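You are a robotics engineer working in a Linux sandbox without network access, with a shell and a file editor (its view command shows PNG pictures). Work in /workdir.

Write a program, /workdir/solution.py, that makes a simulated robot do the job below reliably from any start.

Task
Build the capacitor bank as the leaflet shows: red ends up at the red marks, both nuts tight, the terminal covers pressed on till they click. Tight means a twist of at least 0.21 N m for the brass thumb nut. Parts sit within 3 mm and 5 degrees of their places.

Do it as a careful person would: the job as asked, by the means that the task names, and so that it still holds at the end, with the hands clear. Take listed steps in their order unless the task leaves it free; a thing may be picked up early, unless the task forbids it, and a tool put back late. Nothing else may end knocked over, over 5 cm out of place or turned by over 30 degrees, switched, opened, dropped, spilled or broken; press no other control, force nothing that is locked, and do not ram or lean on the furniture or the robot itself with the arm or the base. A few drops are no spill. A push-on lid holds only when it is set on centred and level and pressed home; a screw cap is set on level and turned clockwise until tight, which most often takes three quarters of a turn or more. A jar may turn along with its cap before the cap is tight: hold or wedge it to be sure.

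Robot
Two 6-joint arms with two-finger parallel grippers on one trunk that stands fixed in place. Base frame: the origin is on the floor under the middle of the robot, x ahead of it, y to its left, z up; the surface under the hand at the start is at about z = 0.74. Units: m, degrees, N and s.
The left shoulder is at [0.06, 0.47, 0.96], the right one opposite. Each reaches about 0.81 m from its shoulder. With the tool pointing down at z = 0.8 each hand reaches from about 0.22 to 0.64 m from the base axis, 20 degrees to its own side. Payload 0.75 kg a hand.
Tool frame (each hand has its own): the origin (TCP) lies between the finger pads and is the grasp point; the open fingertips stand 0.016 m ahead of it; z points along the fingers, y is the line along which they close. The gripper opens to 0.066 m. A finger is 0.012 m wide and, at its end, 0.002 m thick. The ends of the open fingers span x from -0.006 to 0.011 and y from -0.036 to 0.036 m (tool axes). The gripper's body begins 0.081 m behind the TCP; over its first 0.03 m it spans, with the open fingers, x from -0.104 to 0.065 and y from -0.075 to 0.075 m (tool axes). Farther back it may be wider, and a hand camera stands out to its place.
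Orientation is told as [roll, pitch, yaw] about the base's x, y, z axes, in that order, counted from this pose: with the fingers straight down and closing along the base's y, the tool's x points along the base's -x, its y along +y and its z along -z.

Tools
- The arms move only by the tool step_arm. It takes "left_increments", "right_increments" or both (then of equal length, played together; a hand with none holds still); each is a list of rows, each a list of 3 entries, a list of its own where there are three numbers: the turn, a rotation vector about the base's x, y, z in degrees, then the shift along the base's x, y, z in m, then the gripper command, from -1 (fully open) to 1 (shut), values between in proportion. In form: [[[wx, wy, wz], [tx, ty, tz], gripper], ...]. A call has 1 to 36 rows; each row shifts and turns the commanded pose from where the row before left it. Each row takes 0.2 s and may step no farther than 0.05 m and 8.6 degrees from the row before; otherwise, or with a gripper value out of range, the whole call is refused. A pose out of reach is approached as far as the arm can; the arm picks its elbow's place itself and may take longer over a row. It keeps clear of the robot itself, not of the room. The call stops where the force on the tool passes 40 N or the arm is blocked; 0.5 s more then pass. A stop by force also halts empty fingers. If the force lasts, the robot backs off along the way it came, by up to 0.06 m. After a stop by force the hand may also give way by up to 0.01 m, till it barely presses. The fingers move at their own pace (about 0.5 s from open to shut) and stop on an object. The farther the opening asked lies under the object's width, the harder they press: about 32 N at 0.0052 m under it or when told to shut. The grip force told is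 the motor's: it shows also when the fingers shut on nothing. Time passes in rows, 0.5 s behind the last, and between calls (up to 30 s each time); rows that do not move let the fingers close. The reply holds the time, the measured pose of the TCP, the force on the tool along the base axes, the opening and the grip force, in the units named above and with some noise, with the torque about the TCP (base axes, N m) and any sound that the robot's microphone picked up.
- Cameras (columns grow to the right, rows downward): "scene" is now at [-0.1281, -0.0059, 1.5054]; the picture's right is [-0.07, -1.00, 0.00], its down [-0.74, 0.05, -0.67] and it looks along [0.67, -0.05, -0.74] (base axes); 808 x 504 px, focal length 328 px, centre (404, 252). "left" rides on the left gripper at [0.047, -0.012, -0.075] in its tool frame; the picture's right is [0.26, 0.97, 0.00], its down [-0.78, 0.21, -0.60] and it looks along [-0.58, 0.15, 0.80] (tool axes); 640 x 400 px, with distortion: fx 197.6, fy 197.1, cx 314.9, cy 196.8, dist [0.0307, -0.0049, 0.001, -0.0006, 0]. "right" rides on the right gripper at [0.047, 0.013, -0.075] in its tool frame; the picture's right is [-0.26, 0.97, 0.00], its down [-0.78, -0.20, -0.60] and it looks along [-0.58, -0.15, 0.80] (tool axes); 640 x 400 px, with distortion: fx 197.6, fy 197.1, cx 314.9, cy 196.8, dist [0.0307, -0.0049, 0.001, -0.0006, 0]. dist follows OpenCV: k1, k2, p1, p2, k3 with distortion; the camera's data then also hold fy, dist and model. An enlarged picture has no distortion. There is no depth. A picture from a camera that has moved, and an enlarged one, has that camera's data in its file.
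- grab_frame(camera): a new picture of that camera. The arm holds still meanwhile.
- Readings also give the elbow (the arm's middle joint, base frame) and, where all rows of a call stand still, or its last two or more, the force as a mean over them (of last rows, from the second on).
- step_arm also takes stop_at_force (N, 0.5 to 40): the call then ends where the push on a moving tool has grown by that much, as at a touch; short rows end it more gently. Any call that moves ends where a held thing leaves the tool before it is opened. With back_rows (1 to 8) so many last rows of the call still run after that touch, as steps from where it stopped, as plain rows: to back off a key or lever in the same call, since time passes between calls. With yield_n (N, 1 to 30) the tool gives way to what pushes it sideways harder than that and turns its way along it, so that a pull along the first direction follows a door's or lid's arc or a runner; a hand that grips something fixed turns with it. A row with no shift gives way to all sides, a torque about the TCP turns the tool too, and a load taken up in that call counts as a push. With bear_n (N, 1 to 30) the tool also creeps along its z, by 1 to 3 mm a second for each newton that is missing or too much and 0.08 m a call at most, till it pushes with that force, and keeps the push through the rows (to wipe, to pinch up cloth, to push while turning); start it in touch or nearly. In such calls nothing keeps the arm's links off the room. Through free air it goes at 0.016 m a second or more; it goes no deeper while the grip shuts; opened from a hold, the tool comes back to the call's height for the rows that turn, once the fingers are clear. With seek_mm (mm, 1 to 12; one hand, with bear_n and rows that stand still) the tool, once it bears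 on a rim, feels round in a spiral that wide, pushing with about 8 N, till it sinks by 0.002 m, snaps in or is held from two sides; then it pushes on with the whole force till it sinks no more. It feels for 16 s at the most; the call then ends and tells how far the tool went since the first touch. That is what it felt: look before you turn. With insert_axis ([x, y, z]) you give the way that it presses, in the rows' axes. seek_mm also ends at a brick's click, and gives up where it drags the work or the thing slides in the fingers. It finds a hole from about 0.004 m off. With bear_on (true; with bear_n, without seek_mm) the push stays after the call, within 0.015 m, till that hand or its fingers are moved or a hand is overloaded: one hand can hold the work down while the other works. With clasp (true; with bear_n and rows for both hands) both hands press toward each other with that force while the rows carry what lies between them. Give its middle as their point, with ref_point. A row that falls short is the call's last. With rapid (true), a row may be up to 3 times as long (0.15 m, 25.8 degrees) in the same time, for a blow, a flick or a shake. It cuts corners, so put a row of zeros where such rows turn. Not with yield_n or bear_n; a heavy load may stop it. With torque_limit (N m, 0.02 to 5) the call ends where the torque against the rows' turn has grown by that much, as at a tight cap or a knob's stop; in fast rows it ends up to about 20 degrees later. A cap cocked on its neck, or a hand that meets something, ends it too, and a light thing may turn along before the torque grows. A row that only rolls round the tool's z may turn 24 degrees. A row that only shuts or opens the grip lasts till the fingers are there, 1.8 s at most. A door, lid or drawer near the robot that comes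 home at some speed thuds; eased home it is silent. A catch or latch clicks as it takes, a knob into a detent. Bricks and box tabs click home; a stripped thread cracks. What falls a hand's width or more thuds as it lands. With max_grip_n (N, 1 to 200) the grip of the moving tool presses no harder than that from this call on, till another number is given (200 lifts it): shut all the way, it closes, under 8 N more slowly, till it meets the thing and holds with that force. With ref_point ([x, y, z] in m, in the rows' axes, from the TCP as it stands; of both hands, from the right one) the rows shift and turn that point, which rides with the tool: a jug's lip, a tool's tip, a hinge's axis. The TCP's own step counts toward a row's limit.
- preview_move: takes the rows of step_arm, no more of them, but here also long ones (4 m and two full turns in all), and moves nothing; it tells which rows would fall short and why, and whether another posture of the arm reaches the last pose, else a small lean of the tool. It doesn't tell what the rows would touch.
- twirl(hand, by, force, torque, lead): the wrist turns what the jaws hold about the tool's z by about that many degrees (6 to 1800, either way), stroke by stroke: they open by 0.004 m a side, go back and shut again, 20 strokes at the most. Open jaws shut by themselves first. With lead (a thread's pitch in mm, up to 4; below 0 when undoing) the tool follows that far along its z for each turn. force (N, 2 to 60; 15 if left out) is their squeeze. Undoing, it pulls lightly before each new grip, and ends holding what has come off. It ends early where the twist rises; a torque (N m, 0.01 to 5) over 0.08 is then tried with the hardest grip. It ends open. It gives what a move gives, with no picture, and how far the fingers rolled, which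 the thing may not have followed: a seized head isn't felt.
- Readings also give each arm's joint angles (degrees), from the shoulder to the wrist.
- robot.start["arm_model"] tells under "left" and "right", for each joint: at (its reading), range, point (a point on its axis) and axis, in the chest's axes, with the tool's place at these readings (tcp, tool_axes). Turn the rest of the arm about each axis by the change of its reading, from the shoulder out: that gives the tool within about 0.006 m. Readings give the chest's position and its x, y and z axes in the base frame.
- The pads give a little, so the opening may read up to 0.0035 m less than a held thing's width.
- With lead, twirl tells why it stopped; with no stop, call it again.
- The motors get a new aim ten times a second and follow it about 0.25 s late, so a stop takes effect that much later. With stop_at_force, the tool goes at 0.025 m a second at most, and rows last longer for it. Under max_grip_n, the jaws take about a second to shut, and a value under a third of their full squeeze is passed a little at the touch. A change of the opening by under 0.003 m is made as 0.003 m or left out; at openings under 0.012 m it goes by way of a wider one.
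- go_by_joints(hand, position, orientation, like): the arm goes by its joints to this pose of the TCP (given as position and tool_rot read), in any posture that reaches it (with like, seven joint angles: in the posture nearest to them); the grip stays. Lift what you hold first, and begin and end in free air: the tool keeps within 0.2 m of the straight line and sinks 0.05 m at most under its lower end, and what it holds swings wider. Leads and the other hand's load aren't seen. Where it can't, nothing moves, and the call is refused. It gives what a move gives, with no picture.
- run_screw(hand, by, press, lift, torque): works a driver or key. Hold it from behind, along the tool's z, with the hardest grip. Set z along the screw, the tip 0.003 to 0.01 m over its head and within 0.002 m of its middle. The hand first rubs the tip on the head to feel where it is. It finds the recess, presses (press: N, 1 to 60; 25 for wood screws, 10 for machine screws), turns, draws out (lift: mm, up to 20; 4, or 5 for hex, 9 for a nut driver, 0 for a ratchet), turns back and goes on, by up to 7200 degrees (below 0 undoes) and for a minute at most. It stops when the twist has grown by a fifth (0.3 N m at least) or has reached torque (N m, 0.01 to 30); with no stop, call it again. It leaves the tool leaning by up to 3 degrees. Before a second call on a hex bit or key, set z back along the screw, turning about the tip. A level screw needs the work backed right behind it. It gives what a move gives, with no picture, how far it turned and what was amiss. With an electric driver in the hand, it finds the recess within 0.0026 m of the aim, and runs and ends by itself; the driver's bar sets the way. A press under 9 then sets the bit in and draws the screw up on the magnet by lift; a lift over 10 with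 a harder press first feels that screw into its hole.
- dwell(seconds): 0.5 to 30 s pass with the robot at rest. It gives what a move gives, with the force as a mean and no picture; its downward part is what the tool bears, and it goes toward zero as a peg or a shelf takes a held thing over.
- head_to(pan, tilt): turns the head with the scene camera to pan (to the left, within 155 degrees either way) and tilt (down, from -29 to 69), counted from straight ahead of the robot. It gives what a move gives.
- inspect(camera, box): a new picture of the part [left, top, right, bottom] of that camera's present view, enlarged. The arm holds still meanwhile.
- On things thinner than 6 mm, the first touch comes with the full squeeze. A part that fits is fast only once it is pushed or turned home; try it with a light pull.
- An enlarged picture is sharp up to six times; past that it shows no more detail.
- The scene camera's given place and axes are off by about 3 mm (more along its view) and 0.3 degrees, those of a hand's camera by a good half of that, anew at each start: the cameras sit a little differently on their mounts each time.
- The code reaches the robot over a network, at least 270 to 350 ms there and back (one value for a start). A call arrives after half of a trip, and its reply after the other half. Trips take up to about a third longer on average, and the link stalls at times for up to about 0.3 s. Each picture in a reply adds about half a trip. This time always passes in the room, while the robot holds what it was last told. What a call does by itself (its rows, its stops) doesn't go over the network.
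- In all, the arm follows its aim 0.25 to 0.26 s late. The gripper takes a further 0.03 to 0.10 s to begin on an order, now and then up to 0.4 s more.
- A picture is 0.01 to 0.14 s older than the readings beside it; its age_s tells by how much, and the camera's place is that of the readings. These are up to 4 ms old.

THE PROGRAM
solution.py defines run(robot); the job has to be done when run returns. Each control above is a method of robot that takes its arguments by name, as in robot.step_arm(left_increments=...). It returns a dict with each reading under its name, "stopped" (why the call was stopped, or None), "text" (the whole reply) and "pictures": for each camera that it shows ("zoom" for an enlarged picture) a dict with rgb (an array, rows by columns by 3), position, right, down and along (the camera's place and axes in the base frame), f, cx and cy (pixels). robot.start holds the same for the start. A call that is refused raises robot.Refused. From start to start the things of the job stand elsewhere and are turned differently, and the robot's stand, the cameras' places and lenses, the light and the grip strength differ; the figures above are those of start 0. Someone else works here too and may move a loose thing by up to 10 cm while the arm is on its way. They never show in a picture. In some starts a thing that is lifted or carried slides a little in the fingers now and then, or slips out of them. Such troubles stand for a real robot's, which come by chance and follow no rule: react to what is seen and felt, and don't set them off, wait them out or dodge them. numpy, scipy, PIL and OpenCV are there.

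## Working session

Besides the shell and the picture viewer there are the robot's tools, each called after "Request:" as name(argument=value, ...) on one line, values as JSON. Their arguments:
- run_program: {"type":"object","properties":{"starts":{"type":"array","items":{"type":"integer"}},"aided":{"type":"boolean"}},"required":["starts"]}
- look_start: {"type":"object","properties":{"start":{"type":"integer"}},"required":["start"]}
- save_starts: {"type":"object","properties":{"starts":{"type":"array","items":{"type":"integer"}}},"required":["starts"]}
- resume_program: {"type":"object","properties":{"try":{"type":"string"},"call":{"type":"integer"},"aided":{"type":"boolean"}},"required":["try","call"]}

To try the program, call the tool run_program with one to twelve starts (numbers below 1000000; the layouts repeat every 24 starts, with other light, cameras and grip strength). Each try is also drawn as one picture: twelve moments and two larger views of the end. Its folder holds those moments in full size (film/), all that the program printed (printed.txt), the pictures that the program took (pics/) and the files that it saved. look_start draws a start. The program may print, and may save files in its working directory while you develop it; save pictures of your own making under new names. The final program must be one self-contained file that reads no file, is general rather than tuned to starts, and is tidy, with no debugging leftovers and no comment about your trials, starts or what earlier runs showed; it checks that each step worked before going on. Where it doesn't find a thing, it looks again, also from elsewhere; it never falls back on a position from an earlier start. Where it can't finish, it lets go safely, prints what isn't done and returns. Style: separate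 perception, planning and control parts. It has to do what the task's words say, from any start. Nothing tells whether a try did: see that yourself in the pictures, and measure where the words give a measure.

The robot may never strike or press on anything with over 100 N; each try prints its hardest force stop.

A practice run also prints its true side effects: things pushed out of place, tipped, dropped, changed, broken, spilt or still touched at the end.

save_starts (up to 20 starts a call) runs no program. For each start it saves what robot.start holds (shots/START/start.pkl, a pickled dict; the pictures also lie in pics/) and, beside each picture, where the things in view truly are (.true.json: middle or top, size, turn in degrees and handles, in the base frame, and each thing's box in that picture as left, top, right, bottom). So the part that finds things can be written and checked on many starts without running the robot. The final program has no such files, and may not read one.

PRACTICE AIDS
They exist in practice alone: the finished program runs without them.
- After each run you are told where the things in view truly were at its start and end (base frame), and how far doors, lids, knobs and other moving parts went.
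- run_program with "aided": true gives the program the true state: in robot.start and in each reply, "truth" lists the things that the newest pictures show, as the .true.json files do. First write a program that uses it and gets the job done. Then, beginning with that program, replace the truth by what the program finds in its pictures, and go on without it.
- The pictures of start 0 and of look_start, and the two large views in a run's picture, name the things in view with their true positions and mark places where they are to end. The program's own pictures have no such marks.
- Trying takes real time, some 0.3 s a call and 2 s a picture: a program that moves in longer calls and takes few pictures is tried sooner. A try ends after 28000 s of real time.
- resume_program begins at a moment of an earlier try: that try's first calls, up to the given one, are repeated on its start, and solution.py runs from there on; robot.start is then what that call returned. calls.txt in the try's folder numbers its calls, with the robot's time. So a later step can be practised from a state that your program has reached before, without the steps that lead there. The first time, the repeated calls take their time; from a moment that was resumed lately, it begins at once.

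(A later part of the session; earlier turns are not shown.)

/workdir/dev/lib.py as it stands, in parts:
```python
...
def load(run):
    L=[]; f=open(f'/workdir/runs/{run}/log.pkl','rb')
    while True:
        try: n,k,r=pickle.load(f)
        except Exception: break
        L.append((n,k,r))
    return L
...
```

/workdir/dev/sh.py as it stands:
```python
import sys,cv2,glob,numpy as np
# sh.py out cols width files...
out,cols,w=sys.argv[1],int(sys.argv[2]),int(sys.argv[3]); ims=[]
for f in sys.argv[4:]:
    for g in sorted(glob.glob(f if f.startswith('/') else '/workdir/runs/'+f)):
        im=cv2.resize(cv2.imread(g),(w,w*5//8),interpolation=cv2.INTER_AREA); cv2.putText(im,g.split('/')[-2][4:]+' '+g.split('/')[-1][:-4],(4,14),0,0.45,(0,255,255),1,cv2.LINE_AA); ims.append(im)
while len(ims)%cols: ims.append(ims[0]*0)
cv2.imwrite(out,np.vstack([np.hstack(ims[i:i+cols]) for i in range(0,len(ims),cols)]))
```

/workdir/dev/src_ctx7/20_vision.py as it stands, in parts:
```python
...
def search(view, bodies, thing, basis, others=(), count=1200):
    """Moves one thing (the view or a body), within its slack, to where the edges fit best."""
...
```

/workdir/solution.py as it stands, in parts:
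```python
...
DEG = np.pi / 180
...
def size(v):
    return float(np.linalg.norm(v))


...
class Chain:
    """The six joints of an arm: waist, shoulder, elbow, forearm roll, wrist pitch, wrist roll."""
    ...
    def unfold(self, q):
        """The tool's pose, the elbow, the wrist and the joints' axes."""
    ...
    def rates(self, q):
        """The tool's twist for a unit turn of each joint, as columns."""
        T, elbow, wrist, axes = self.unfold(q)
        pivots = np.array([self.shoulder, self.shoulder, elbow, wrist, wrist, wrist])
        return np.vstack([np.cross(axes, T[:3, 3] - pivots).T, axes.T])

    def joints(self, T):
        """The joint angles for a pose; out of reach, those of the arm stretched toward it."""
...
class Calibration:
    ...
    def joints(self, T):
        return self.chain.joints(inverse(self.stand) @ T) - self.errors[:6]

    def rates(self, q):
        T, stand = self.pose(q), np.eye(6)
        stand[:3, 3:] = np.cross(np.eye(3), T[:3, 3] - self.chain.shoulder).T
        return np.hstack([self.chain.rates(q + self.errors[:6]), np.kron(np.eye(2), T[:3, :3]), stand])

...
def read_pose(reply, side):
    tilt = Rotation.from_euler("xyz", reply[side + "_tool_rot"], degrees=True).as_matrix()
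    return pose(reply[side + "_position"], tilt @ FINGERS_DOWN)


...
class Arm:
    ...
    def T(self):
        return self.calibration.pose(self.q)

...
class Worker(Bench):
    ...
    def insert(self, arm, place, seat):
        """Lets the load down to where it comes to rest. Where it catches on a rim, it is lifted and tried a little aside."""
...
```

```bash
cd /workdir/runs; for s in 2 3 4 5 7 11; do echo "== $s"; grep -E "TROUBLE|NO BEAR|  ! |END|resurvey" 034_start$s/notes.txt | cut -c1-150 | head -24; done
```

```text
== 2
[238] TROUBLE no free way for the left arm
[239]   ! step_arm stopped in row 11 (left hand): the force on the tool passed its limit at 40 N (the readings are from after the stop) (hand on the o
[251] resurvey 4 0.87 [ 0.4  0.1 -0.  -0.  -0.   0. ]
[450]   NO BEARINGS
[464]   ! step_arm stopped in row 10 (left hand): the force on the tool passed its limit at 40 N (the readings are from after the stop); the commanded
[464] TROUBLE the left arm was stopped: stopped in row 10 (left hand): the force on the tool passed its limit at 40 N (the readings are from after the
[476] resurvey 4 0.79 [ 0.3  0.4 -0.   0.  -0.  -0.2]
[546]   ! step_arm stopped in row 5 (right hand): the force on the tool passed its limit at 40 N (the readings are from after the stop); the commanded
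[549]   ! step_arm stopped in row 2 (right hand): the force on the tool passed its limit at 40 N (the readings are from after the stop); the commanded
[551]   ! step_arm stopped in row 2 (right hand): the force on the tool passed its limit at 40 N (the readings are from after the stop); the commanded
[552]   ! step_arm stopped in row 5 (right hand): the force on the tool passed its limit at 40 N (the readings are from after the stop); the commanded
[554]   ! step_arm stopped in row 1 (right hand): the force on the tool passed its limit at 40 N (the readings are from after the stop); the commanded
[554] TROUBLE the fingers missed the spacer
[557]   ! step_arm None ['right hand out of reach, approached as far as the arm can: row 12 (row 12: the arm is stretched; short by 0.007 m and 1.0 de
[568] resurvey 4 0.77 [-0.  -0.6 -0.   0.  -0.  -0.1]
[585]   NO BEARINGS
[589]   NO BEARINGS
[602]   NO BEARINGS
[606]   NO BEARINGS
[616]   NO BEARINGS
[620]   NO BEARINGS
[631]   NO BEARINGS
[654]   NO BEARINGS
[660]   NO BEARINGS
== 3
[325] TROUBLE no free way for the left arm
[338] resurvey 4 0.82 [-0.7 -0.5 -0.  -0.  -0.   0.2]
[422]   NO BEARINGS
[604]   NO BEARINGS
[612]   NO BEARINGS
[677]   NO BEARINGS
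[704]   NO BEARINGS
[721]   NO BEARINGS
[1134] TROUBLE the red cover isn't where it was
[1148] resurvey 4 0.57 [-1.4 -0.5 -0.  -0.  -0.   0.5]
[1182]   ! step_arm None ['heard: snap']
[1217]   ! step_arm None ['heard: snap']
[1224] ===== END t=2035 real=3962
== 4
[51]   NO BEARINGS
[302]   NO BEARINGS
[352]   NO BEARINGS
[411]   NO BEARINGS
[475]   NO BEARINGS
[479]   NO BEARINGS
[487]   NO BEARINGS
[491]   NO BEARINGS
[498]   NO BEARINGS
[502]   NO BEARINGS
[511]   NO BEARINGS
[515]   NO BEARINGS
[525]   NO BEARINGS
[529]   NO BEARINGS
[537]   NO BEARINGS
[541]   NO BEARINGS
[548]   NO BEARINGS
[552]   NO BEARINGS
[561]   NO BEARINGS
[565]   NO BEARINGS
[576]   NO BEARINGS
[580]   NO BEARINGS
[588]   NO BEARINGS
[592]   NO BEARINGS
== 5
[51]   NO BEARINGS
[155]   NO BEARINGS
[416]   NO BEARINGS
[426] TROUBLE no free way for the left arm
[439] resurvey 4 0.86 [ 0.2  0.2  0.  -0.   0.  -0.1]
[601]   NO BEARINGS
[636]   NO BEARINGS
[666]   NO BEARINGS
[848] TROUBLE the clamp bar doesn't go in
[861] resurvey 4 0.7 [-1.3  1.7  0.  -0.  -0.  -0.2]
[894]   NO BEARINGS
[1027] TROUBLE the clamp bar doesn't go in
[1040] resurvey 4 0.72 [-1.4  1.6  0.  -0.   0.  -0.2]
[1523]   ! step_arm None ['heard: snap']
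[1530]   NO BEARINGS
[1559]   ! step_arm None ['heard: snap']
[1566] ===== END t=2441 real=5053
== 7
[428]   NO BEARINGS
[549]   NO BEARINGS
[579]   NO BEARINGS
[587]   NO BEARINGS
[653]   NO BEARINGS
[1039]   NO BEARINGS
[1209]   ! step_arm None ['heard: snap']
[1245]   ! step_arm None ['heard: snap']
[1252] ===== END t=2062 real=4462
== 11
[174]   NO BEARINGS
[220]   NO BEARINGS
[336]   ! step_arm None ['right hand out of reach, approached as far as the arm can: row 23 (row 23: the arm would meet the other arm; short by 0.012 
[336] TROUBLE the right arm was stopped: out of reach
[337]   ! step_arm stopped in row 12 (left hand): the arm was blocked (hand on the other arm); the commanded pose is now the measured one ['stopped in
[349] resurvey 4 0.83 [-0.7  0.2 -0.  -0.  -0.  -0.1]
[392] TROUBLE the cell isn't where it was
[406] resurvey 4 0.79 [-0.3  0.1 -0.  -0.  -0.  -0.2]
[457]   NO BEARINGS
[518]   NO BEARINGS
[533]   NO BEARINGS
[555]   NO BEARINGS
[586]   NO BEARINGS
[605]   NO BEARINGS
[608]   NO BEARINGS
[618]   NO BEARINGS
[623]   NO BEARINGS
[626]   NO BEARINGS
[655]   NO BEARINGS
[685]   NO BEARINGS
[1402]   ! step_arm None ['heard: snap']
[1439]   ! step_arm None ['heard: snap']
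[1446] ===== END t=2173 real=4642
```

```bash
cd /workdir/dev; cat > stat.py <<'P'
import sys,glob,re
for d in sorted(glob.glob(f'/workdir/runs/{sys.argv[1]}_start*'),key=lambda d:int(d.split('start')[1])):
    L=open(d+'/notes.txt').read().split('\n'); cur=None; rows=[]
    for l in L:
        m=re.search(r'===== (.*) t=(\d+) real=(\d+)',l)
        if m and m[1]!='trouble' and 'down' not in m[1]:
            cur=dict(name=m[1],aims=0,tr=0,seat='',t=m[2],real=m[3],nb=0); rows.append(cur)
        elif cur:
            if '] aim ' in l: cur['aims']+=1
            if 'TROUBLE' in l: cur['tr']+=1
            if 'NO BEAR' in l: cur['nb']+=1
            if 'seated at' in l:
                v=[float(x) for x in re.findall(r'-?\d+\.?\d*',l.split('seated at')[1])]
                if cur['name'].startswith('nut'): v[2]-=8
                if (v[0]**2+v[1]**2)**.5>1.6 or abs(v[2])>1.2 or v[3]>2: cur['seat']+=str([round(x,1) for x in v])
    print(d.split('/')[-1],'last',rows[-1]['name'],'t',rows[-1]['t'],'real',rows[-1]['real'],'|','; '.join(f"{r['name']}:"+(f" {r['aims']} aims" if r['aims']>1 else '')+(f" {r['tr']} TROUBLE" if r['tr'] else '')+(f" {r['nb']} nb" if r['nb'] else '')+r['seat'] for r in rows if r['aims']>1 or r['tr'] or r['seat'] or r['nb']))
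P
mv stat.py st.py; python3 st.py 034
```

```text
034_start2 last END t 1398 real 1809 | cell 1: 3 aims; cell 2: 1 TROUBLE; cell 6: 1 TROUBLE 1 nb; spacer: 3 aims 1 TROUBLE 9 nb; top link 1: 4 nb; top link 2: 4 nb[0.5, -0.3, 1.9, 1.4]; red terminal: 2 nb[2.2, 0.8, -0.4, 0.6]; white terminal: 1 nb; clamp bar: 6 TROUBLE 1 nb
034_start3 last END t 2035 real 3962 | bottom link 2: 2 aims; cell 4: 1 TROUBLE; cell 6: 1 nb; top link 2: 1 nb; red terminal: 1 nb; clamp bar: 2 nb; nut 1: 1 nb; nut 2: 4 aims; red cover: 1 TROUBLE
034_start4 last END t 2052 real 4017 | bottom link 1: 2 aims 1 nb; cell 4: 1 nb; cell 5: 2 aims 1 nb; cell 6: 1 nb; spacer: 11 aims 2 TROUBLE 27 nb; top link 1: 1 nb; top link 2: 2 nb; red terminal: 3 nb[1.6, 1.6, 0.2, 0.6]; white terminal: 1 TROUBLE 1 nb; red cover: 1 nb[2.0, 0.3, 1.0, 0.2]; black cover: 2 nb
034_start5 last END t 2441 real 5053 | bottom link 1: 1 nb; bottom link 3: 2 aims; cell 1: 1 nb; cell 3: 3 aims; cell 6: 1 TROUBLE 1 nb; top link 1:[0.9, -0.3, 1.4, 2.0]; red terminal: 1 nb[1.7, 0.7, -0.7, 0.3]; white terminal: 1 nb; clamp bar: 22 aims 2 TROUBLE 2 nb; nut 1: 4 aims[-1.4, 0.9, 1.9, 2.2]; nut 2:[-1.8, -1.6, 1.6, 0.6]; red cover: 2 aims; black cover: 1 nb
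034_start7 last END t 2062 real 4462 | bottom link 1: 2 aims; bottom link 2:[0.9, 2.1, 1.2, 3.4]; cell 3: 2 aims; cell 6: 1 nb; top link 1: 1 nb; top link 2: 1 nb; red terminal: 1 nb; clamp bar: 6 aims 1 nb[1.5, 1.4, -1.9, 0.6]; tightening the nuts: 1 nb; black cover:[-1.7, -0.5, 0.1, 0.2]
034_start11 last END t 2173 real 4642 | bottom link 2: 3 aims; bottom link 3: 2 aims; cell 1: 1 nb; cell 2: 2 aims 1 nb; cell 3:[0.2, 1.6, -0.3, 0.1]; cell 4: 1 TROUBLE; cell 5: 1 TROUBLE; cell 6: 1 nb; spacer: 3 nb; top link 1: 1 nb; top link 2: 4 nb; red terminal: 1 nb; white terminal: 1 nb; clamp bar: 3 aims 1 nb[3.2, 0.3, -5.0, 2.5]; nut 2: 6 aims; red cover:[-1.5, -0.1, 1.3, 0.2]
```

```bash
cd /workdir/dev; cat > ln <<'P'
#!/bin/bash
# ln RUN a b : notes between calls
awk -F'[][]' -v a=$2 -v b=$3 '$2+0>=a && $2+0<=b' /workdir/runs/$1/notes.txt | sed 's/  */ /g; s/\[ /[/g; s/ \]/]/g; s/-0\.\([] ]\)/0\1/g; s/\.\([] ]\)/\1/g; s/ sd \[.*//; s/(the readings are from after the stop)//; s/; the commanded pose is now the measured one.*//' | cut -c1-${4:-170}
P
chmod +x ln; ./ln 034_start2 222 252; echo; ./ln 034_start2 452 466; echo;  ./ln 034_start2 536 558
```

```text
[222] bearings right 0.74 381 [0.4 -0.2 0 -0.1 0.4 -0.1]
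[223] sight right cell 0.63 395 [0 -0.2 0.1 -0.1 -0.5 0]
[223] seated at [0 -0.05 0.11] 0.6
[223] ===== cell 2 t=387 real=457
[224] travel right 1 [0.4 0.9 2.5 -0.3 -0.5 0.1] q [-37.79 -26.5 111 2.31 92.73 -36.53]
[224] take 5.0000774896574995 left [0.32 0.07 0.76]
[225] travel left 1 [-0.4 0.9 -0.2 0 0.1 -0.1] q [-55.88 28.53 96.09 -0.74 47.12 12.5]
[226] bearings left 0.79 190 [-2.3 1.4 1 0.2 -0.3 0]
[227] sight left cell 0.71 344 [-0.8 0.6 0.2 0 0 0.2]
[228] down 0.018 [-0.8 -2 1.7 0.2 0.4 -0.1]
[229] sight left cell 0.68 356 [-0.1 0 0.2 0 0 -0.1]
[230] down 0.007 [0.1 -1 -0.2 0.7 0.3 -0.1]
[231] down 0.002 [0 -0.7 -1.2 0.8 0.3 -0.1]
[232] down 0 [-1.3 0.4 -0.3 1.3 0.4 -0.1]
[233] again [-1.4 0.3 -0.2 1.3 0.4 -0.1]
[234] again [0 -0.1 0 1.3 -0.1 0]
[235] grasp cell 45.1 [-1.5 3.4 0.3] [-0.4 -0.6 0.1 1.2 -0.1 0]
[237] sight left cell 0.76 349 [-0.5 0 0 -0.1 0 -0.3]
[238] travel right 1 [1.7 0.2 6.1 0.8 -0.4 -0.3] q [51.05 19.48 95.76 27.91 30.55 68.06]
[238] TROUBLE no free way for the left arm
[238] ===== trouble t=421 real=485
[239] ! step_arm stopped in row 11 (left hand): the force on the tool passed its limit at 40 N  (hand on the other arm)
[241] travel right 1 [-2.4 -0.6 -4.8 -0.8 -0.2 -0.5] q [-38 -26.92 112.69 1.71 91.38 -36.1]
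[243] travel left 1 [-0.2 2.3 -2.7 0 0 0.1] q [7.89 -32.46 116.48 1.36 97.26 10.46]
[251] resurvey 4 0.87 [0.4 0.1 0 0 0 0]
[251] still bar 0.96 [0.64 -0.11 0.76]
[251] still spacer 0.96 [0.56 -0.11 0.76]
[251] still cell 0.85 [0.66 0.18 0.76]
[251] still cell 0.82 [0.32 0.2 0.76]
[251] still cell 0.74 [0.5 0.25 0.79]
[251] still cell 0.77 [0.57 0.24 0.79]
[251] still link 0.94 [0.37 -0.03 0.76]
[251] still link 0.93 [0.36 -0.24 0.76]
[251] still red terminal 0.9 [0.55 -0.41 0.74]
[251] still white terminal 0.93 [0.61 -0.49 0.74]
[251] still nut 0.99 [0.49 -0.4 0.74]
[251] still nut 0.96 [0.41 -0.48 0.74]
[251] still red cover 0.98 [0.38 -0.36 0.74]
[251] still black cover 1.0 [0.32 -0.44 0.74]
[252] travel right 1 [-1.1 0.7 2.6 -0.2 -0.1 0.4] q [51.35 19.92 95.37 27.12 31.46 68.45]

[452] down 0.018 [-0.9 -1.4 2.6 -0.2 -1.2 0.3]
[453] sight left cell 0.75 382 [0 -0.3 -0.5 0 0 -0.1]
[454] down 0.007 [-1.5 -0.8 -1.6 0.7 0 0.1]
[455] down 0.002 [-0.6 0.5 -2.3 1.1 -0.3 0.5]
[456] down 0 [-1.2 -1.1 -0.8 1 -0.6 0.6]
[457] again [-2.9 -2.9 -1.5 0.3 -0.5 0.1]
[458] again [-2.1 0.1 -3.2 -0.2 -0.7 0.2]
[459] again [-2.1 0.2 -3.2 -0.3 -0.6 0.3]
[460] grasp cell 44.3 [-9 2.9 -0.4] [-3.5 0.7 -3.1 -0.1 0 0.2]
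[462] sight left cell 0.74 377 [-0.2 -0.4 0.4 0.1 0 1.4]
[463] travel right 1 [1.6 -0.3 0.5 -0.3 -0.1 -0.1] q [24.66 12.82 137.91 101.77 53.36 -27.52]
[464] ! step_arm stopped in row 10 (left hand): the force on the tool passed its limit at 40 N 
[464] travel left 3 [319.2 236.1 92.7 27.8 -22.9 19.8] q [-21.62 49.66 39.86 -20.41 68.3 64.77]
[464] TROUBLE the left arm was stopped: stopped in row 10 (left hand): the force on the tool passed its limit at 40 N 
[464] ===== trouble t=864 real=1006
[466] travel right 1 [1.8 0.3 1.6 0.4 -0.1 0.4] q [-38.78 -25.87 110.64 2.69 92.76 -37.82]

[536] bearings right 0.77 352 [-0.6 0.2 0.4 -0.3 -0.3 0]
[536] slid [0.2 -0.1 0 0 0 0.1] holder [469.16 -127.77 754.02]
[537] sight right cell 0.78 368 [0 0 0 0 0 0]
[537] held at [1.8 0.3 0.6 -1 1.2 0.1] landing [0.75 0.17 0]
[541] bearings right 0.72 563 [1 -0.6 -0.7 0.3 0.2 0.1]
[542] sight right cell 0.77 360 [0 0.1 0.5 -0.3 -0.2 0.6]
[542] seated at [0.42 -0.1 0.57] 0.1
[542] ===== spacer t=1011 real=1191
[542] take 3.8225590135472656 right [0.56 -0.11 0.76]
[543] travel right 3 [0.7 0.8 0.9 0.3 -0.3 0.3] q [33.54 66.44 26.04 6.71 81.62 -57.89]
[544] bearings right 0.68 244 [-5.1 -1.8 -0.1 -0.1 -0.1 0]
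[545] sight right spacer 0.96 303 [0.7 0.7 0.1 -0.1 0.2 0]
[546] ! step_arm stopped in row 5 (right hand): the force on the tool passed its limit at 40 N 
[546] down 0.018 [-0.7 0.1 26.7 0.7 -1.2 0.1]
[547] sight right spacer 0.96 298 [1 0.2 -0.1 -0.1 0.2 0]
[548] down 0.007 [6.1 4.2 37 2.1 -3.6 -0.1]
[549] ! step_arm stopped in row 2 (right hand): the force on the tool passed its limit at 40 N 
[549] down 0.002 [9.3 6.1 60.1 2.8 -4.4 -0.1]
[550] down 0 [5.8 4.8 36.9 2.3 -3.5 -0.3]
[551] ! step_arm stopped in row 2 (right hand): the force on the tool passed its limit at 40 N 
[551] again [7.2 5.6 45.3 2.6 -3.9 -0.2]
[552] ! step_arm stopped in row 5 (right hand): the force on the tool passed its limit at 40 N 
[552] again [14.9 8.9 73.1 3.8 -6.1 -0.1]
[553] again [5.5 6 34.1 2.7 -3.5 0]
[554] ! step_arm stopped in row 1 (right hand): the force on the tool passed its limit at 40 N 
[554] grasp spacer 32.7 [17.5 11.8 0] [4.9 5.5 32.4 2.5 -3.3 0.1]
[554] TROUBLE the fingers missed the spacer
[554] ===== trouble t=1034 real=1206
[557] ! step_arm None ['right hand out of reach, approached as far as the arm can: row 12 (row 12: the arm is stretched; short by 0.007 m and 1.0 degrees)']
[558] travel right 1 [-1.5 0.6 2.8 0.5 0.1 0.2] q [-38.01 -26.41 111.39 2.38 92.68 -36.77]
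```

```bash
cd /workdir/dev; ./ln 034_start2 715 760 | grep -v still; ./ln 034_start3 312 325; ./ln 034_start5 418 426;  ./ln 034_start11 325 338
```

```text
[715] sink 3.0 [0 0] [0.2 -0.3 2 -0.9 1 -0.1]
[716] sink 4.2 [0.1 -0.2] [0.3 -0.2 1.9 -0.9 1 -0.1]
[717] sink 5.4 [0.2 -0.2] [0.6 -0.1 1.9 -0.9 0.9 -0.1]
[718] sink 6.6 [0.4 -0.2] [0.7 -0.1 1.9 -0.9 0.9 -0.1]
[719] bearings right 0.56 583 [-0.8 0.4 0 -0.3 -0.3 0]
[719] NO BEARINGS
[720] sight right link 0.80 122 [0.1 0.4 -0.4 0 -0.5 0]
[720] held at [1.1 0 1.3 -1 0.5 -0.1] landing [0.84 0.16 0]
[724] bearings right 0.57 746 [-0.2 0.7 -1 -0.2 0 0.1]
[724] NO BEARINGS
[725] sight right link 0.78 144 [0.5 -0.3 1.9 -0.9 -1.1 -0.3]
[725] seated at [0.46 -0.33 1.93] 1.4
[725] ===== red terminal t=1251 real=1614
[725] take 1.0121462062542603 right [0.55 -0.41 0.74]
[726] travel right 3 [0 -0.1 1 0.1 0.2 0.3] q [-0.68 30.43 99.38 26.22 37.15 -65.63]
[727] bearings right 0.70 197 [-1.4 0 -0.3 -0.3 -0.2 0]
[727] slid [0.2 -0.2 0 0 0 0.1] holder [467.7 -128.22 754.02]
[728] sight right red terminal 0.73 314 [0 0.1 -0.2 0.1 -0.2 1.6]
[729] down 0.018 [0.2 -0.9 0.5 -0.4 0 -0.4]
[730] sight right red terminal 0.76 304 [0 0 -0.1 0 0 0.2]
[731] down 0.007 [0.4 -0.4 0.3 -0.4 -0.2 -0.1]
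[732] down 0.002 [1.1 -0.2 1.8 -0.3 -0.6 0]
[733] down 0 [-0.9 1 -0.2 0 -0.2 -0.3]
[734] again [-1.3 0.6 -0.5 -0.1 -0.1 -0.1]
[735] again [0.3 0.4 0 -0.1 -0.6 -0.4]
[736] grasp red terminal 16.5 [7.6 -0.2 -0.7] [0.5 0.1 0.8 -0.1 -0.7 -0.4]
[738] sight right red terminal 0.70 211 [0.5 0.6 -0.6 0.1 0.1 0]
[739] travel right 2 [-0.8 -0.8 -3.6 -0.5 0.2 0.1] q [49.45 43.9 57.22 -0.73 56.89 7.12]
[740] bearings right 0.61 651 [0.4 -0.4 -0.2 -0.1 0.2 0.1]
[741] sight right red terminal 0.69 210 [0 0 -0.1 -0.2 0.3 0]
[742] bring 0.012 [-1.9 -1.4 -4.6]
[743] bearings right 0.58 634 [0.2 -0.2 -0.1 0 0.2 0.1]
[743] NO BEARINGS
[744] sight right red terminal 0.70 210 [0 0 -0.1 0 0.1 0]
[745] bring 0.005 [-1.5 -2.7 -5.5]
[745] aim [0 0 0]
[746] line 0.006500000000000001 [0.5 1.9 2.1] [0.6 0 -0.1]
[747] line 0.006500000000000001 [0.4 0.4 0.4] [0.1 0.1 0.3]
[748] sink 3.0 [0 0] [-0.3 -0.8 2.9 -0.2 0.4 0.1]
[749] sink 3.0 [0 0] [-0.8 -0.2 -0.5 -0.2 0.6 0]
[750] sink 3.0 [0 0] [1.2 0.6 -0.6 0 0.1 0]
[751] bearings right 0.56 580 [0 -0.2 0.6 0 0 0.1]
[751] NO BEARINGS
[752] sight right red terminal 0.52 214 [0 0 -0.3 -1.3 1 0]
[752] held at [0.9 0.6 -1.3 -1.3 1.2 0.2] landing [-0.35 -0.79 0]
[756] bearings right 0.62 688 [1.3 0.6 -1.1 -0.2 0.6 -0.2]
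[756] slid [-0.2 0 0 0 0 0.1] holder [467.93 -128.38 754.02]
[757] sight right red terminal 0.70 290 [-0.1 0.1 -0.4 0.1 -0.5 0.3]
[757] seated at [2.2 0.82 -0.36] 0.6
[757] ===== white terminal t=1296 real=1679
[757] take 0.0067488228884227 right [0.61 -0.49 0.74]
[758] travel right 2 [-1 1.7 -2.3 -0.1 0.4 0.3] q [-2.75 49.92 60.06 2.03 67.91 5.48]
[759] bearings right 0.00 0 [0 0 0 0 0 0]
[759] NO BEARINGS
[760] sight right white terminal 0.79 322 [-1 -0.3 -0.2 0.1 0 -2.9]
[312] sight right cell 0.72 368 [0.1 0 -0.4 0 0.1 0]
[312] seated at [0.24 0.52 -0.44] 0.1
[312] ===== cell 4 t=582 real=683
[313] travel right 1 [-1.3 -0.3 -0.1 0 0 0.3] q [-36.84 -25.78 111.21 -0.42 93.63 -36.67]
[313] take 5.163068927749171 left [0.28 0.18 0.76]
[314] travel left 1 [0.2 -1.1 0.6 -0.2 -0.1 0.3] q [-56.86 16.88 115.03 1 45.07 79.76]
[315] bearings left 0.90 130 [1.3 0.8 -1.3 -0.2 0 -0.3]
[316] sight left cell 0.82 274 [1.6 1.8 0.4 0.3 -0.3 -0.4]
[317] down 0.018 [0.2 -0.5 0.6 1.6 0.4 0]
[318] sight left cell 0.84 265 [0.1 0.2 0.1 0 0 0.1]
[319] down 0.007 [1.4 -2.1 1.7 1.4 0.2 0]
[320] down 0.002 [0.6 -0.4 1.1 0.1 -0.6 -0.1]
[321] down 0 [0.6 -0.9 0.9 -0.1 -0.5 0.1]
[322] grasp cell 44.4 [-1.8 3.1 5] [0.4 -0.8 0.5 0 -0.4 0.1]
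[324] sight left cell 0.77 234 [0.5 1 0.7 -0.3 0.4 0.2]
[325] travel right 1 [1.2 0 2.2 0.3 0 -0.3] q [45.62 22.66 93.86 43.62 40.33 48.23]
[325] TROUBLE no free way for the left arm
[325] ===== trouble t=614 real=715
[418] down 0.018 [-1.3 0.2 -0.5 0 0.1 0]
[419] sight left cell 0.80 288 [0.5 -0.4 -1.1 0 0.1 -0.1]
[420] down 0.007 [0.1 0.8 -1.2 -0.6 0.1 -0.3]
[421] down 0.002 [-2.1 0.9 -0.7 -0.2 0.2 0.3]
[422] down 0 [0.1 -0.5 1.2 -0.7 -1.1 -0.1]
[423] grasp cell 44.699999999999996 [-7.9 3.1 5] [0.6 -0.5 0.4 -0.9 -1.1 0.1]
[425] sight left cell 0.79 270 [0.2 -0.5 0.2 0 -0.1 -0.3]
[426] travel right 1 [0.7 0.4 1.4 0.1 0 -0.3] q [52.29 17.47 102.54 43.48 32.75 -129.01]
[426] TROUBLE no free way for the left arm
[426] ===== trouble t=828 real=1031
[325] travel left 1 [-0.2 0.7 0.8 0 0.3 -0.2] q [-60.79 45.53 63.03 -2.86 70.82 51.86]
[326] bearings left 0.84 259 [-0.5 -1 -1 0.1 -0.1 0.1]
[327] sight left cell 0.75 273 [0.4 -0.1 0.4 0.3 -0.1 0.1]
[328] down 0.018 [1 -2 2.6 0 0 0]
[329] sight left cell 0.73 258 [-0.2 0 0.4 0 0 -0.1]
[330] down 0.007 [0.9 0.6 -0.1 0.7 0 0.1]
[331] down 0.002 [-0.4 0.2 0.1 0.7 0.4 -0.2]
[332] down 0 [0.1 -0.7 -0.4 0.4 0.3 0]
[333] grasp cell 45.0 [-7 13.4 3.6] [0.2 0 -1.5 0.6 0.2 0]
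[335] sight left cell 0.83 227 [-0.1 -0.6 1.2 -0.3 0.1 0]
[336] ! step_arm None ['right hand out of reach, approached as far as the arm can: row 23 (row 23: the arm would meet the other arm; short by 0.012 m and 1.0 degrees)']
[336] travel right 1 [20.4 -22.4 10.5 -0.6 -2.8 0] q [43.5 22 92.83 39.92 40.98 48.68]
[336] TROUBLE the right arm was stopped: out of reach
[336] ===== trouble t=594 real=689
[337] ! step_arm stopped in row 12 (left hand): the arm was blocked (hand on the other arm)
```

```bash
cd /workdir/dev; ./ln 034_start2 786 830 200 | grep -v still; grep -n BENT src/40_arm.py | head -3; for s in 2 3 4 5 7 11; do grep -A3 -E "===== (spacer|clamp bar)" ../runs/034_start$s/notes.txt | grep -E "travel" | sed 's/.* q //' | tr '\n' ' ' | sed 's/  */ /g'; echo; done
```

```text
[786] bearings right 0.67 743 [0.3 0.1 -0.3 0 0 0]
[787] sight right white terminal 0.76 322 [-0.5 -0.2 0.4 -0.1 0.3 0]
[787] seated at [-1.24 -0.3 0.32] 0.2
[787] ===== clamp bar t=1338 real=1751
[787] take 3.9426577617010707 right [0.64 -0.11 0.76]
[788] travel right 2 [-1.8 -1.5 -1.9 0 0.1 0.3] q [31.1 57.41 47.82 5.92 47.47 -63.47]
[789] bearings right 0.91 21 [0 0.3 0.4 -0.1 0.1 -0.1]
[789] NO BEARINGS
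[790] sight right bar 0.72 189 [-1.4 3 -0.1 0.3 0.2 0.8]
[791] down 0.018 [-0.7 -0.8 -2.1 -0.8 -0.4 -0.4]
[792] sight right bar 0.72 182 [0.2 0.3 -0.1 0.1 0.1 0.1]
[793] down 0.007 [-1.1 0.4 -1.3 -0.9 -0.4 -0.5]
[794] down 0.002 [0.2 -0.9 -0.3 0 -0.5 -0.3]
[795] down 0 [0.9 0.4 0.6 0.6 -0.9 0.1]
[796] grasp bar 34.6 [-21.8 -12.1 5] [0.1 0.1 0.5 0.6 -0.7 0.1]
[798] sight right bar 0.69 157 [0.3 1.8 -0.4 0.5 0.3 0.1]
[799] sight scene bar 0.98 248 [0.3 -4.2 1 0.3 -0.2 -0.2]
[800] ! step_arm stopped in row 4 (right hand): the force on the tool passed its limit at 40 N 
[800] travel right 2 [159.6 20.6 -110.6 -1.1 1.9 1.4] q [31.26 61.13 41.73 5.57 51.41 -62.91]
[800] TROUBLE the right arm was stopped: stopped in row 4 (right hand): the force on the tool passed its limit at 40 N 
[800] ===== trouble t=1358 real=1769
[803] ! step_arm stopped in row 3 (right hand): the force on the tool passed its limit at 40 N 
[803] travel right 1 [392.5 489.3 -185.5 -4.2 -27 92.1] q [30.57 59.1 28.42 5.23 65.72 -61.78]
[803] TROUBLE the right arm was stopped: stopped in row 3 (right hand): the force on the tool passed its limit at 40 N 
[803] ===== trouble t=1364 real=1775
[806] ! step_arm stopped in row 3 (right hand): the force on the tool passed its limit at 40 N 
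[806] travel right 1 [390.7 486.9 -195.5 -3.8 -24.6 91.8] q [30.59 61.81 24.41 4.77 69.18 -60.97]
[806] TROUBLE the right arm was stopped: stopped in row 3 (right hand): the force on the tool passed its limit at 40 N 
[806] ===== trouble t=1369 real=1780
[809] ! step_arm stopped in row 9 (right hand): the force on the tool passed its limit at 40 N 
[809] travel right 3 [240.2 -86 130.4 -0.6 -13.3 0.6] q [39.06 53.31 30.32 6.11 74.01 -51.84]
[809] TROUBLE the right arm was stopped: stopped in row 9 (right hand): the force on the tool passed its limit at 40 N 
[809] ===== trouble t=1377 real=1789
[811] ! step_arm stopped in row 4 (right hand): the force on the tool passed its limit at 40 N 
[811] travel right 1 [320.6 531.3 -138.7 1.5 -21.1 89.3] q [36.89 52.1 31.7 6.08 75 -51.71]
[811] TROUBLE the right arm was stopped: stopped in row 4 (right hand): the force on the tool passed its limit at 40 N 
[811] ===== trouble t=1380 real=1792
[813] ! step_arm stopped in row 4 (right hand): the force on the tool passed its limit at 40 N 
[813] travel right 1 [323.6 516.1 -141.5 1.1 -19.3 87.9] q [35.77 51.01 34 5.59 75.31 -51.23]
[813] TROUBLE the right arm was stopped: stopped in row 4 (right hand): the force on the tool passed its limit at 40 N 
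[813] ===== trouble t=1383 real=1794
[815] ! step_arm stopped in row 4 (right hand): the force on the tool passed its limit at 40 N 
[815] travel right 2 [238.9 -113 123.2 -3 -10 -2.9] q [37.29 50.23 36.82 5.9 74.32 -49.73]
[816] travel left 1 [0.2 -0.3 -0.7 0 0 0.2] q [7.58 -32.36 115.84 1.48 97.88 10.28]
[818] travel right 1 [5.6 0.8 15.1 -1.3 -1.1 0.1] q [-36.67 -26.41 109.07 1.88 93.27 -34.97]
[819] ===== END t=1398 real=1809
16:    UPPER, BENT, FORE, HAND = np.hypot(0.0596, 0.3), np.arctan2(0.0596, 0.3), 0.3, 0.1998
27:        elbow = self.shoulder + self.UPPER * (waist @ about(1, q[1] + self.BENT))[:, 2]
51:        return np.array([waist, tilt - self.BENT, bend + self.BENT, np.arctan2(M[1, 0], -M[2, 0]),
[ 33.54 66.44 26.04 6.71 81.62 -57.89] [ 31.1 57.41 47.82 5.92 47.47 -63.47] 
[ 31.17 59.13 40.23 4.41 76.77 -59.44] [ 28.78 52.93 56.53 4.95 44.68 -66.31] 
[ 39.32 61.72 35.05 3.62 83.45 -49.86] [ 34.79 54.21 52.27 6.53 52.87 -56.78] 
[ 36.64 53.58 51.45 -0.26 73.28 -53.48] [ 30.66 53.64 53.68 8.39 54.55 -64.53] 
[ 32.82 62.49 34.31 3.45 77.45 -65.48] [ 30.41 56.51 50.64 4.91 46.21 -74.56] 
[ 29.9 54.39 49.86 3.5 71.71 -61.4 ] [ 26.23 55.14 51.51 7.37 52.82 -69.03] 
```

```bash
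cd /workdir/dev; cat lib.py | head -40; cat > an20.py <<'P'
import sys,pickle,numpy as np,os
sys.path.insert(0,'/workdir'); os.chdir('/tmp')
from solution import *
for s in (2,3,4,5,7,11):
    f=open(f'/workdir/runs/034_start{s}/log.pkl','rb'); rows={'left':[],'right':[]}
    st=pickle.load(f)[2]
    while True:
        try: n,k,r=pickle.load(f)
        except EOFError: break
        if n!='step_arm' or r['stopped']: continue
        for side in rows:
            if side+'_increments' in k:
                ch=Chain(np.array(st['chest position'])+(0.06,0.47 if side=='left' else -0.47,0))
                q=ch.joints(read_pose(r,side)); W=np.r_[r[side+'_force'],r[side+'_ft_torque']]
                _,el,wr,_=ch.unfold(q)
                rows[side].append(np.r_[q[2]/DEG,size(W[:3]),ch.rates(q).T@W,size((wr-ch.shoulder)[:2])])
    for side,R in rows.items():
        R=np.array(R); far=R[R[:,-1]>0.45]
        print(s,side,'tau90',np.percentile(abs(far[:,2:5]),90,axis=0).round(2),'F max by q2:',[ (a,int(R[(R[:,0]>=a)&(R[:,0]<a+10),1].max(initial=0))) for a in (20,30,40,50,60,70)])
P
python3 an20.py
```

```text
# loads the current sources plus offline tools
import glob,pickle,json,sys,time
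sys.path.insert(0,'/workdir/dev')
for _f in sorted(glob.glob('/workdir/dev/src/*.py')): exec(compile(open(_f).read(),_f,'exec'))
exec(open('/workdir/dev/tools.py').read())
def load(run):
    L=[]; f=open(f'/workdir/runs/{run}/log.pkl','rb')
    while True:
        try: n,k,r=pickle.load(f)
        except Exception: break
        L.append((n,k,r))
    return L
def pic(r,c=None):
    p=r['pictures']; p=dict(p[c] if c else next(iter(p.values())))
    if p['rgb'].ndim<3: p['rgb']=cv2.imdecode(p['rgb'],1)
    return p
def tw(t): return np.round(np.r_[t[:3]*1e3,t[3:]/DEG],1)

def _ids():
    d={('shape',k):v for k,v in SHAPES.items()}; d.update({('f',k):v for k,v in FINGERS.items()})
    d.update({('g',k):v for k,v in globals().items() if isinstance(v,(type,Shape)) and k[0].isupper()}); d['robot',0]=None
    return d
def unpick(path):
    d=_ids()
    class U(pickle.Unpickler):
        def persistent_load(s,k): return d.get(tuple(k))
    return U(open(path if path.startswith('/') else '/workdir/runs/'+path,'rb')).load()
def load_case(path):
    c=unpick(path); c[0].rgb=cv2.imdecode(c[0].rgb,1).astype(np.float32)/200
    return c
def note(*a): pass
def overlay(*a): pass
def case(*a): pass
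2 left tau90 [2.09 3.95 5.55] F max by q2: [(20, 0), (30, 0), (40, 20), (50, 28), (60, 22), (70, 22)]
2 right tau90 [0.8  4.02 6.01] F max by q2: [(20, 39), (30, 36), (40, 35), (50, 32), (60, 26), (70, 25)]
3 left tau90 [0.74 4.09 5.84] F max by q2: [(20, 0), (30, 0), (40, 33), (50, 0), (60, 21), (70, 18)]
3 right tau90 [0.56 4.15 4.97] F max by q2: [(20, 0), (30, 10), (40, 30), (50, 29), (60, 27), (70, 21)]
4 left tau90 [0.6  2.97 4.74] F max by q2: [(20, 0), (30, 0), (40, 0), (50, 25), (60, 23), (70, 18)]
4 right tau90 [0.68 4.18 5.33] F max by q2: [(20, 0), (30, 36), (40, 27), (50, 29), (60, 26), (70, 19)]
5 left tau90 [0.7  3.72 6.  ] F max by q2: [(20, 0), (30, 0), (40, 31), (50, 32), (60, 15), (70, 23)]
5 right tau90 [0.56 3.59 4.28] F max by q2: [(20, 0), (30, 0), (40, 8), (50, 25), (60, 23), (70, 22)]
7 left tau90 [0.62 4.17 7.07] F max by q2: [(20, 0), (30, 0), (40, 34), (50, 22), (60, 20), (70, 20)]
7 right tau90 [0.68 4.04 5.23] F max by q2: [(20, 9), (30, 28), (40, 31), (50, 30), (60, 25), (70, 23)]
11 left tau90 [0.78 3.69 5.94] F max by q2: [(20, 0), (30, 0), (40, 29), (50, 29), (60, 22), (70, 21)]
11 right tau90 [0.7  3.64 4.57] F max by q2: [(20, 0), (30, 0), (40, 26), (50, 27), (60, 28), (70, 21)]
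```

```bash
cd /workdir/dev; python3 - <<'P'
import re,glob,numpy as np
for s in (2,3,4,5,7,11):
    R=[(int(m[1]),float(m[2]),int(m[3])) for m in re.finditer(r'\[(\d+)\] bearings \w+ (\S+) (\d+)',open(f'../runs/034_start{s}/notes.txt').read())]
    low=[r for r in R if r[1]<0.6 and r[2]>=25]
    print(s,len(R),'median',np.median([r[1] for r in R]),'low',[(r[0],r[1],r[2]) for r in sorted(low,key=lambda r:r[1])[:7]],'blind',sum(r[2]<25 for r in R))
P
./ln 034_start4 462 530 | grep -v -E "line|sight scene|slid|NO BEAR"
```

```text
2 95 median 0.82 low [(602, 0.46, 474), (674, 0.46, 331), (677, 0.48, 376), (690, 0.5, 528), (589, 0.51, 483), (631, 0.52, 466), (685, 0.52, 431)] blind 3
3 155 median 0.78 low [(704, 0.57, 174), (604, 0.58, 574)] blind 4
4 172 median 0.76 low [(548, 0.49, 518), (475, 0.51, 490), (603, 0.52, 500), (487, 0.53, 498), (511, 0.53, 506), (515, 0.53, 494), (525, 0.53, 522)] blind 7
5 205 median 0.77 low [(894, 0.58, 163)] blind 7
7 161 median 0.78 low [(579, 0.57, 511), (1039, 0.57, 617), (549, 0.59, 426)] blind 3
11 201 median 0.79 low [(618, 0.53, 538), (608, 0.55, 501), (623, 0.55, 693), (586, 0.56, 449), (605, 0.57, 437), (518, 0.58, 474), (533, 0.59, 482)] blind 6
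[462] down 0.018 [1.1 0.6 2.3 -0.4 0.1 -0.1]
[463] sight right spacer 0.93 301 [0 0.1 -0.1 0 0.1 0]
[464] down 0.007 [0.6 0.1 -0.6 -0.8 0.2 -0.2]
[465] down 0.002 [-0.2 -0.3 -0.4 -1 0.4 -0.2]
[466] down 0 [-0.2 -0.1 -1.4 -1 0.3 -0.1]
[467] again [3.1 2.8 8.5 -0.5 -0.2 -0.2]
[468] again [0.5 0.5 -2.2 -0.7 0.1 0.2]
[469] again [0.5 1.5 4.2 -0.5 0.1 -0.1]
[470] grasp spacer 57.4 [12.9 10.8 -0.1] [0.6 1.4 4.6 -0.5 0.1 -0.3]
[472] sight right spacer 0.82 285 [0.1 -0.1 -0.1 0.1 0 0.1]
[474] travel right 2 [-0.4 0.8 0 0.3 -0.3 0] q [45.92 39.21 59.21 3.44 82.37 -44.31]
[475] bearings right 0.51 490 [-0.6 -0.3 -0.6 0 -0.1 -0.2]
[476] sight right spacer 0.76 293 [-0.6 -4.8 -3.5 0 0.3 0.4]
[478] bring 0.012 [0.1 0.9 0.9 0 0.9 1.9]
[479] bearings right 0.55 511 [-0.5 -0.5 -0.9 0.1 -0.1 -0.1]
[480] sight right spacer 0.77 290 [0.7 -4.7 -0.1 0 0.2 0.2]
[482] bring 0.005 [1.5 0.2 1.5 1.6 0.2 2.9]
[482] aim [0 0 0]
[484] sink 3.0 [0 0] [0.6 0.5 53.7 -0.2 0.5 0]
[485] sink 3.0 [0 0] [1.1 0.9 53.6 0 0.2 -0.1]
[486] sink 4.2 [0 0] [1.1 0.9 53.7 -0.1 0.3 -0.1]
[487] bearings right 0.53 498 [-0.7 -0.2 -0.9 0 -0.1 -0.2]
[488] sight right spacer 0.81 287 [0.5 -4.5 0 0.3 0.3 0.2]
[489] held at [0.6 1.4 53.9 0.2 0.1 -0.1] landing [0.59 0.51 0]
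[491] bearings right 0.57 482 [-0.7 0 -1 0 -0.1 -0.2]
[492] sight right spacer 0.81 289 [0.7 -4.5 0 0 0.3 0.2]
[493] aim [-0.5 -0.25 0]
[495] sink 3.0 [0 0] [0.4 0.8 53.9 0 0.3 -0.1]
[496] sink 3.0 [0 0] [0.7 1 53.8 0 0.3 -0.1]
[497] sink 4.2 [0 0] [0.8 1 53.8 -0.1 0.4 -0.1]
[498] bearings right 0.54 512 [-0.7 -0.4 -0.5 0 -0.1 -0.2]
[499] sight right spacer 0.83 289 [0.6 -5 -0.2 0.4 0.4 0.2]
[500] held at [-0.2 0.7 53.8 0.2 0.3 -0.1] landing [-0.12 0.5 0]
[502] bearings right 0.55 520 [-0.5 -0.4 -0.9 0.2 -0.1 -0.1]
[503] sight right spacer 0.80 290 [0.7 -4.4 -0.1 0 0.3 0.2]
[504] aim [-0.25 -1 0]
[508] sink 3.0 [0 0] [1.1 0.9 54.4 0 0.3 -0.1]
[509] sink 3.0 [0 0] [1.1 1 54.3 0 0.3 -0.1]
[510] sink 4.2 [0 0] [1.1 0.9 54.2 0.3 0.1 0]
[511] bearings right 0.53 506 [-0.8 -0.4 -0.7 0.1 -0.1 -0.2]
[512] sight right spacer 0.82 293 [0.4 -4.7 -0.5 -0.1 0.4 0.2]
[513] held at [0.5 0.1 53.9 0.2 -0.1 -0.1] landing [0.81 -0.14 0]
[515] bearings right 0.53 494 [-0.8 -0.2 -0.5 0 -0.1 -0.3]
[516] sight right spacer 0.78 291 [0.8 -4.5 -0.1 0.1 0.2 0.2]
[517] aim [-0.75 -0.75 0]
[522] sink 3.0 [0 0] [0.5 0.6 54.2 0.1 0.1 0]
[523] sink 3.0 [0 0] [0.5 0.6 54.3 -0.1 0.3 0]
[524] sink 4.2 [0 0] [0.4 0.6 54.2 -0.1 0.4 0]
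[525] bearings right 0.53 522 [-0.9 -0.3 -0.7 0.1 -0.1 -0.2]
[526] sight right spacer 0.83 290 [0.7 -4.8 -0.5 0.4 0.4 0.2]
[527] held at [-0.5 0 53.9 0.1 0.2 0] landing [-0.26 -0.11 0]
[529] bearings right 0.55 521 [-0.4 -0.4 -0.8 0.1 0 -0.2]
[530] sight right spacer 0.78 291 [0.9 -4.7 -0.1 0.1 0.2 0.2]
```

```bash
cd /workdir/dev; ./ln 034_start4 470 482 | grep scene; ./ln 034_start4 590 660 | grep -v -E "line|slid|NO BEAR|still|sink"; python3 sh.py /tmp/a.jpg 2 760 '034_start4/o0487*' '034_start4/o0488*' '034_start4/o0489*' '034_start2/o0674*'
```

```text
[473] sight scene spacer 0.93 386 [0.7 4.9 3.3 0.1 -0.3 -0.3]
[477] sight scene spacer 0.88 402 [-0.8 4.6 0.1 -0.1 -0.2 -0.2]
[481] sight scene spacer 0.86 397 [-0.5 4.4 0.1 0 -0.1 -0.2]
[590] sight scene spacer 0.87 395 [-0.7 4.6 0.1 0 -0.4 -0.2]
[590] held at [2 2.6 53.9 0.1 -0.8 0.1] landing [1.93 2.13 0]
[592] bearings right 0.58 492 [-0.7 -0.2 -1.2 0.1 -0.1 -0.2]
[593] sight right spacer 0.79 292 [0.6 -4.6 -0.1 0 0.4 0.2]
[594] sight scene spacer 0.88 394 [-0.6 4.7 0.4 0 -0.4 -0.3]
[594] aim [-0.75 -2 0]
[603] bearings right 0.52 500 [-0.8 -0.3 -0.6 0.2 -0.1 -0.2]
[604] sight right spacer 0.79 294 [0.6 -4.6 -0.4 -0.3 0.3 0.2]
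[605] sight scene spacer 0.88 385 [-0.7 4.7 0.1 0 -0.3 -0.2]
[605] held at [0.1 -0.3 53.8 0.1 -1.4 0.1] landing [-0.57 -1.47 0]
[607] bearings right 0.55 475 [-0.8 -0.5 -0.9 0.2 -0.1 -0.2]
[608] sight right spacer 0.79 292 [0.7 -4.7 -0.2 0 0.4 0.3]
[609] sight scene spacer 0.88 389 [-0.6 4.6 0.2 0 -0.3 -0.2]
[609] TROUBLE the spacer doesn't go in
[609] ===== trouble t=1006 real=1357
[612] ! step_arm stopped in row 7 (right hand): the held thing left the tool
[612] travel right 1 [231.7 394.6 -118.7 -1.5 0.6 74.5] q [31.93 28.23 68.44 2.25 84.3 -42.52]
[612] TROUBLE the right arm was stopped: stopped in row 7 (right hand): the held thing left the tool
[612] ===== trouble t=1014 real=1364
[615] travel right 1 [0.4 -1.3 -1.8 0.1 0.1 -0.1] q [-37.06 -25.2 111.45 3.77 94.59 -37.04]
[617] travel left 1 [-0.8 0.8 1.7 0.1 -0.2 0] q [8.65 -31.65 114.44 3.14 98.92 11.85]
[625] resurvey 4 0.83 [0 5.2 0 0 0 -0.3]
[625] spacer [0.29 0.26 0.24] 19 [0.63 -0.13 0.76]
[625] white terminal [0.27 0.26 0.25] 19 [0.5 -0.27 0.74]
[625] spacer [0.94] 1 [0.54 -0.17 0.77]
[625] white terminal [0.47 0.4 0.38] 19 [0.27 -0.24 0.75]
[625] take 2.20833328902098 right [0.54 -0.17 0.77]
[626] travel right 1 [1.2 2.6 0.8 0.1 -0.2 -0.3] q [34.4 51.19 54.56 -4.11 73.74 -35.23]
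[627] bearings right 0.84 92 [-0.5 4 0.2 0.1 -0.2 -0.5]
[628] sight right spacer 0.95 322 [2.4 -4 -0.7 0.8 -0.3 1.2]
[629] down 0.018 [1 2.2 3.3 0.2 -0.4 0.4]
[630] sight right spacer 0.94 308 [0.1 -0.2 -0.5 0 -0.4 0]
[631] down 0.007 [-0.3 0.6 0.7 -0.5 0.2 0]
[632] down 0.002 [0.4 1 1.6 -0.5 -0.2 0]
[633] down 0 [1.3 1.3 3.3 -0.4 -0.5 -0.1]
[634] again [1.8 1.5 3.2 -0.6 -0.7 0]
[635] again [1.8 1.5 3.1 -0.6 -0.7 0]
[636] again [1.8 1.5 3.1 -0.7 -0.7 0]
[637] grasp spacer 57.4 [3 1.3 7.9] [2.2 0.9 3.6 -0.9 -0.9 0]
[639] sight right spacer 0.78 295 [0.4 0.6 -0.3 -0.2 -1.2 0.2]
[640] sight scene spacer 0.89 364 [-0.5 3.4 -0.3 -0.2 -0.7 -0.3]
[641] travel right 3 [-0.3 -1.1 -3.2 -0.2 0.2 -0.2] q [46.83 44.73 49.47 0.7 91.65 -42.94]
[642] bearings right 0.59 597 [-0.4 -0.3 -0.7 0.3 -0.1 -0.2]
[643] sight right spacer 0.78 297 [1.4 -3 -0.1 0.2 0.3 0.2]
[644] sight scene spacer 0.88 401 [-0.6 3.8 0 -0.1 -0.3 -0.2]
[645] bring 0.012 [-0.7 -0.8 -0.4 -0.1 -0.8 -1.2]
[646] bearings right 0.57 599 [-0.2 -0.2 -0.7 0.1 -0.1 -0.3]
[647] sight right spacer 0.80 299 [0.6 -3.6 -0.2 0.1 0.2 0.2]
[648] sight scene spacer 0.89 396 [-0.4 3.3 0.3 -0.1 -0.2 -0.3]
[649] bring 0.005 [-0.5 -1.7 0.6 0.4 -1.8 -4.2]
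[649] aim [0 0 0]
[657] bearings right 0.55 575 [-0.3 0.2 -0.5 0 -0.1 -0.3]
[658] sight right spacer 0.87 293 [0.5 -3.7 0.1 0.3 0.5 0.2]
[659] sight scene spacer 0.88 383 [-0.6 3.8 -0.1 0 -0.3 -0.2]
[659] held at [-1.1 2.3 40.4 0 0.6 0] landing [0.58 0.76 0]
```

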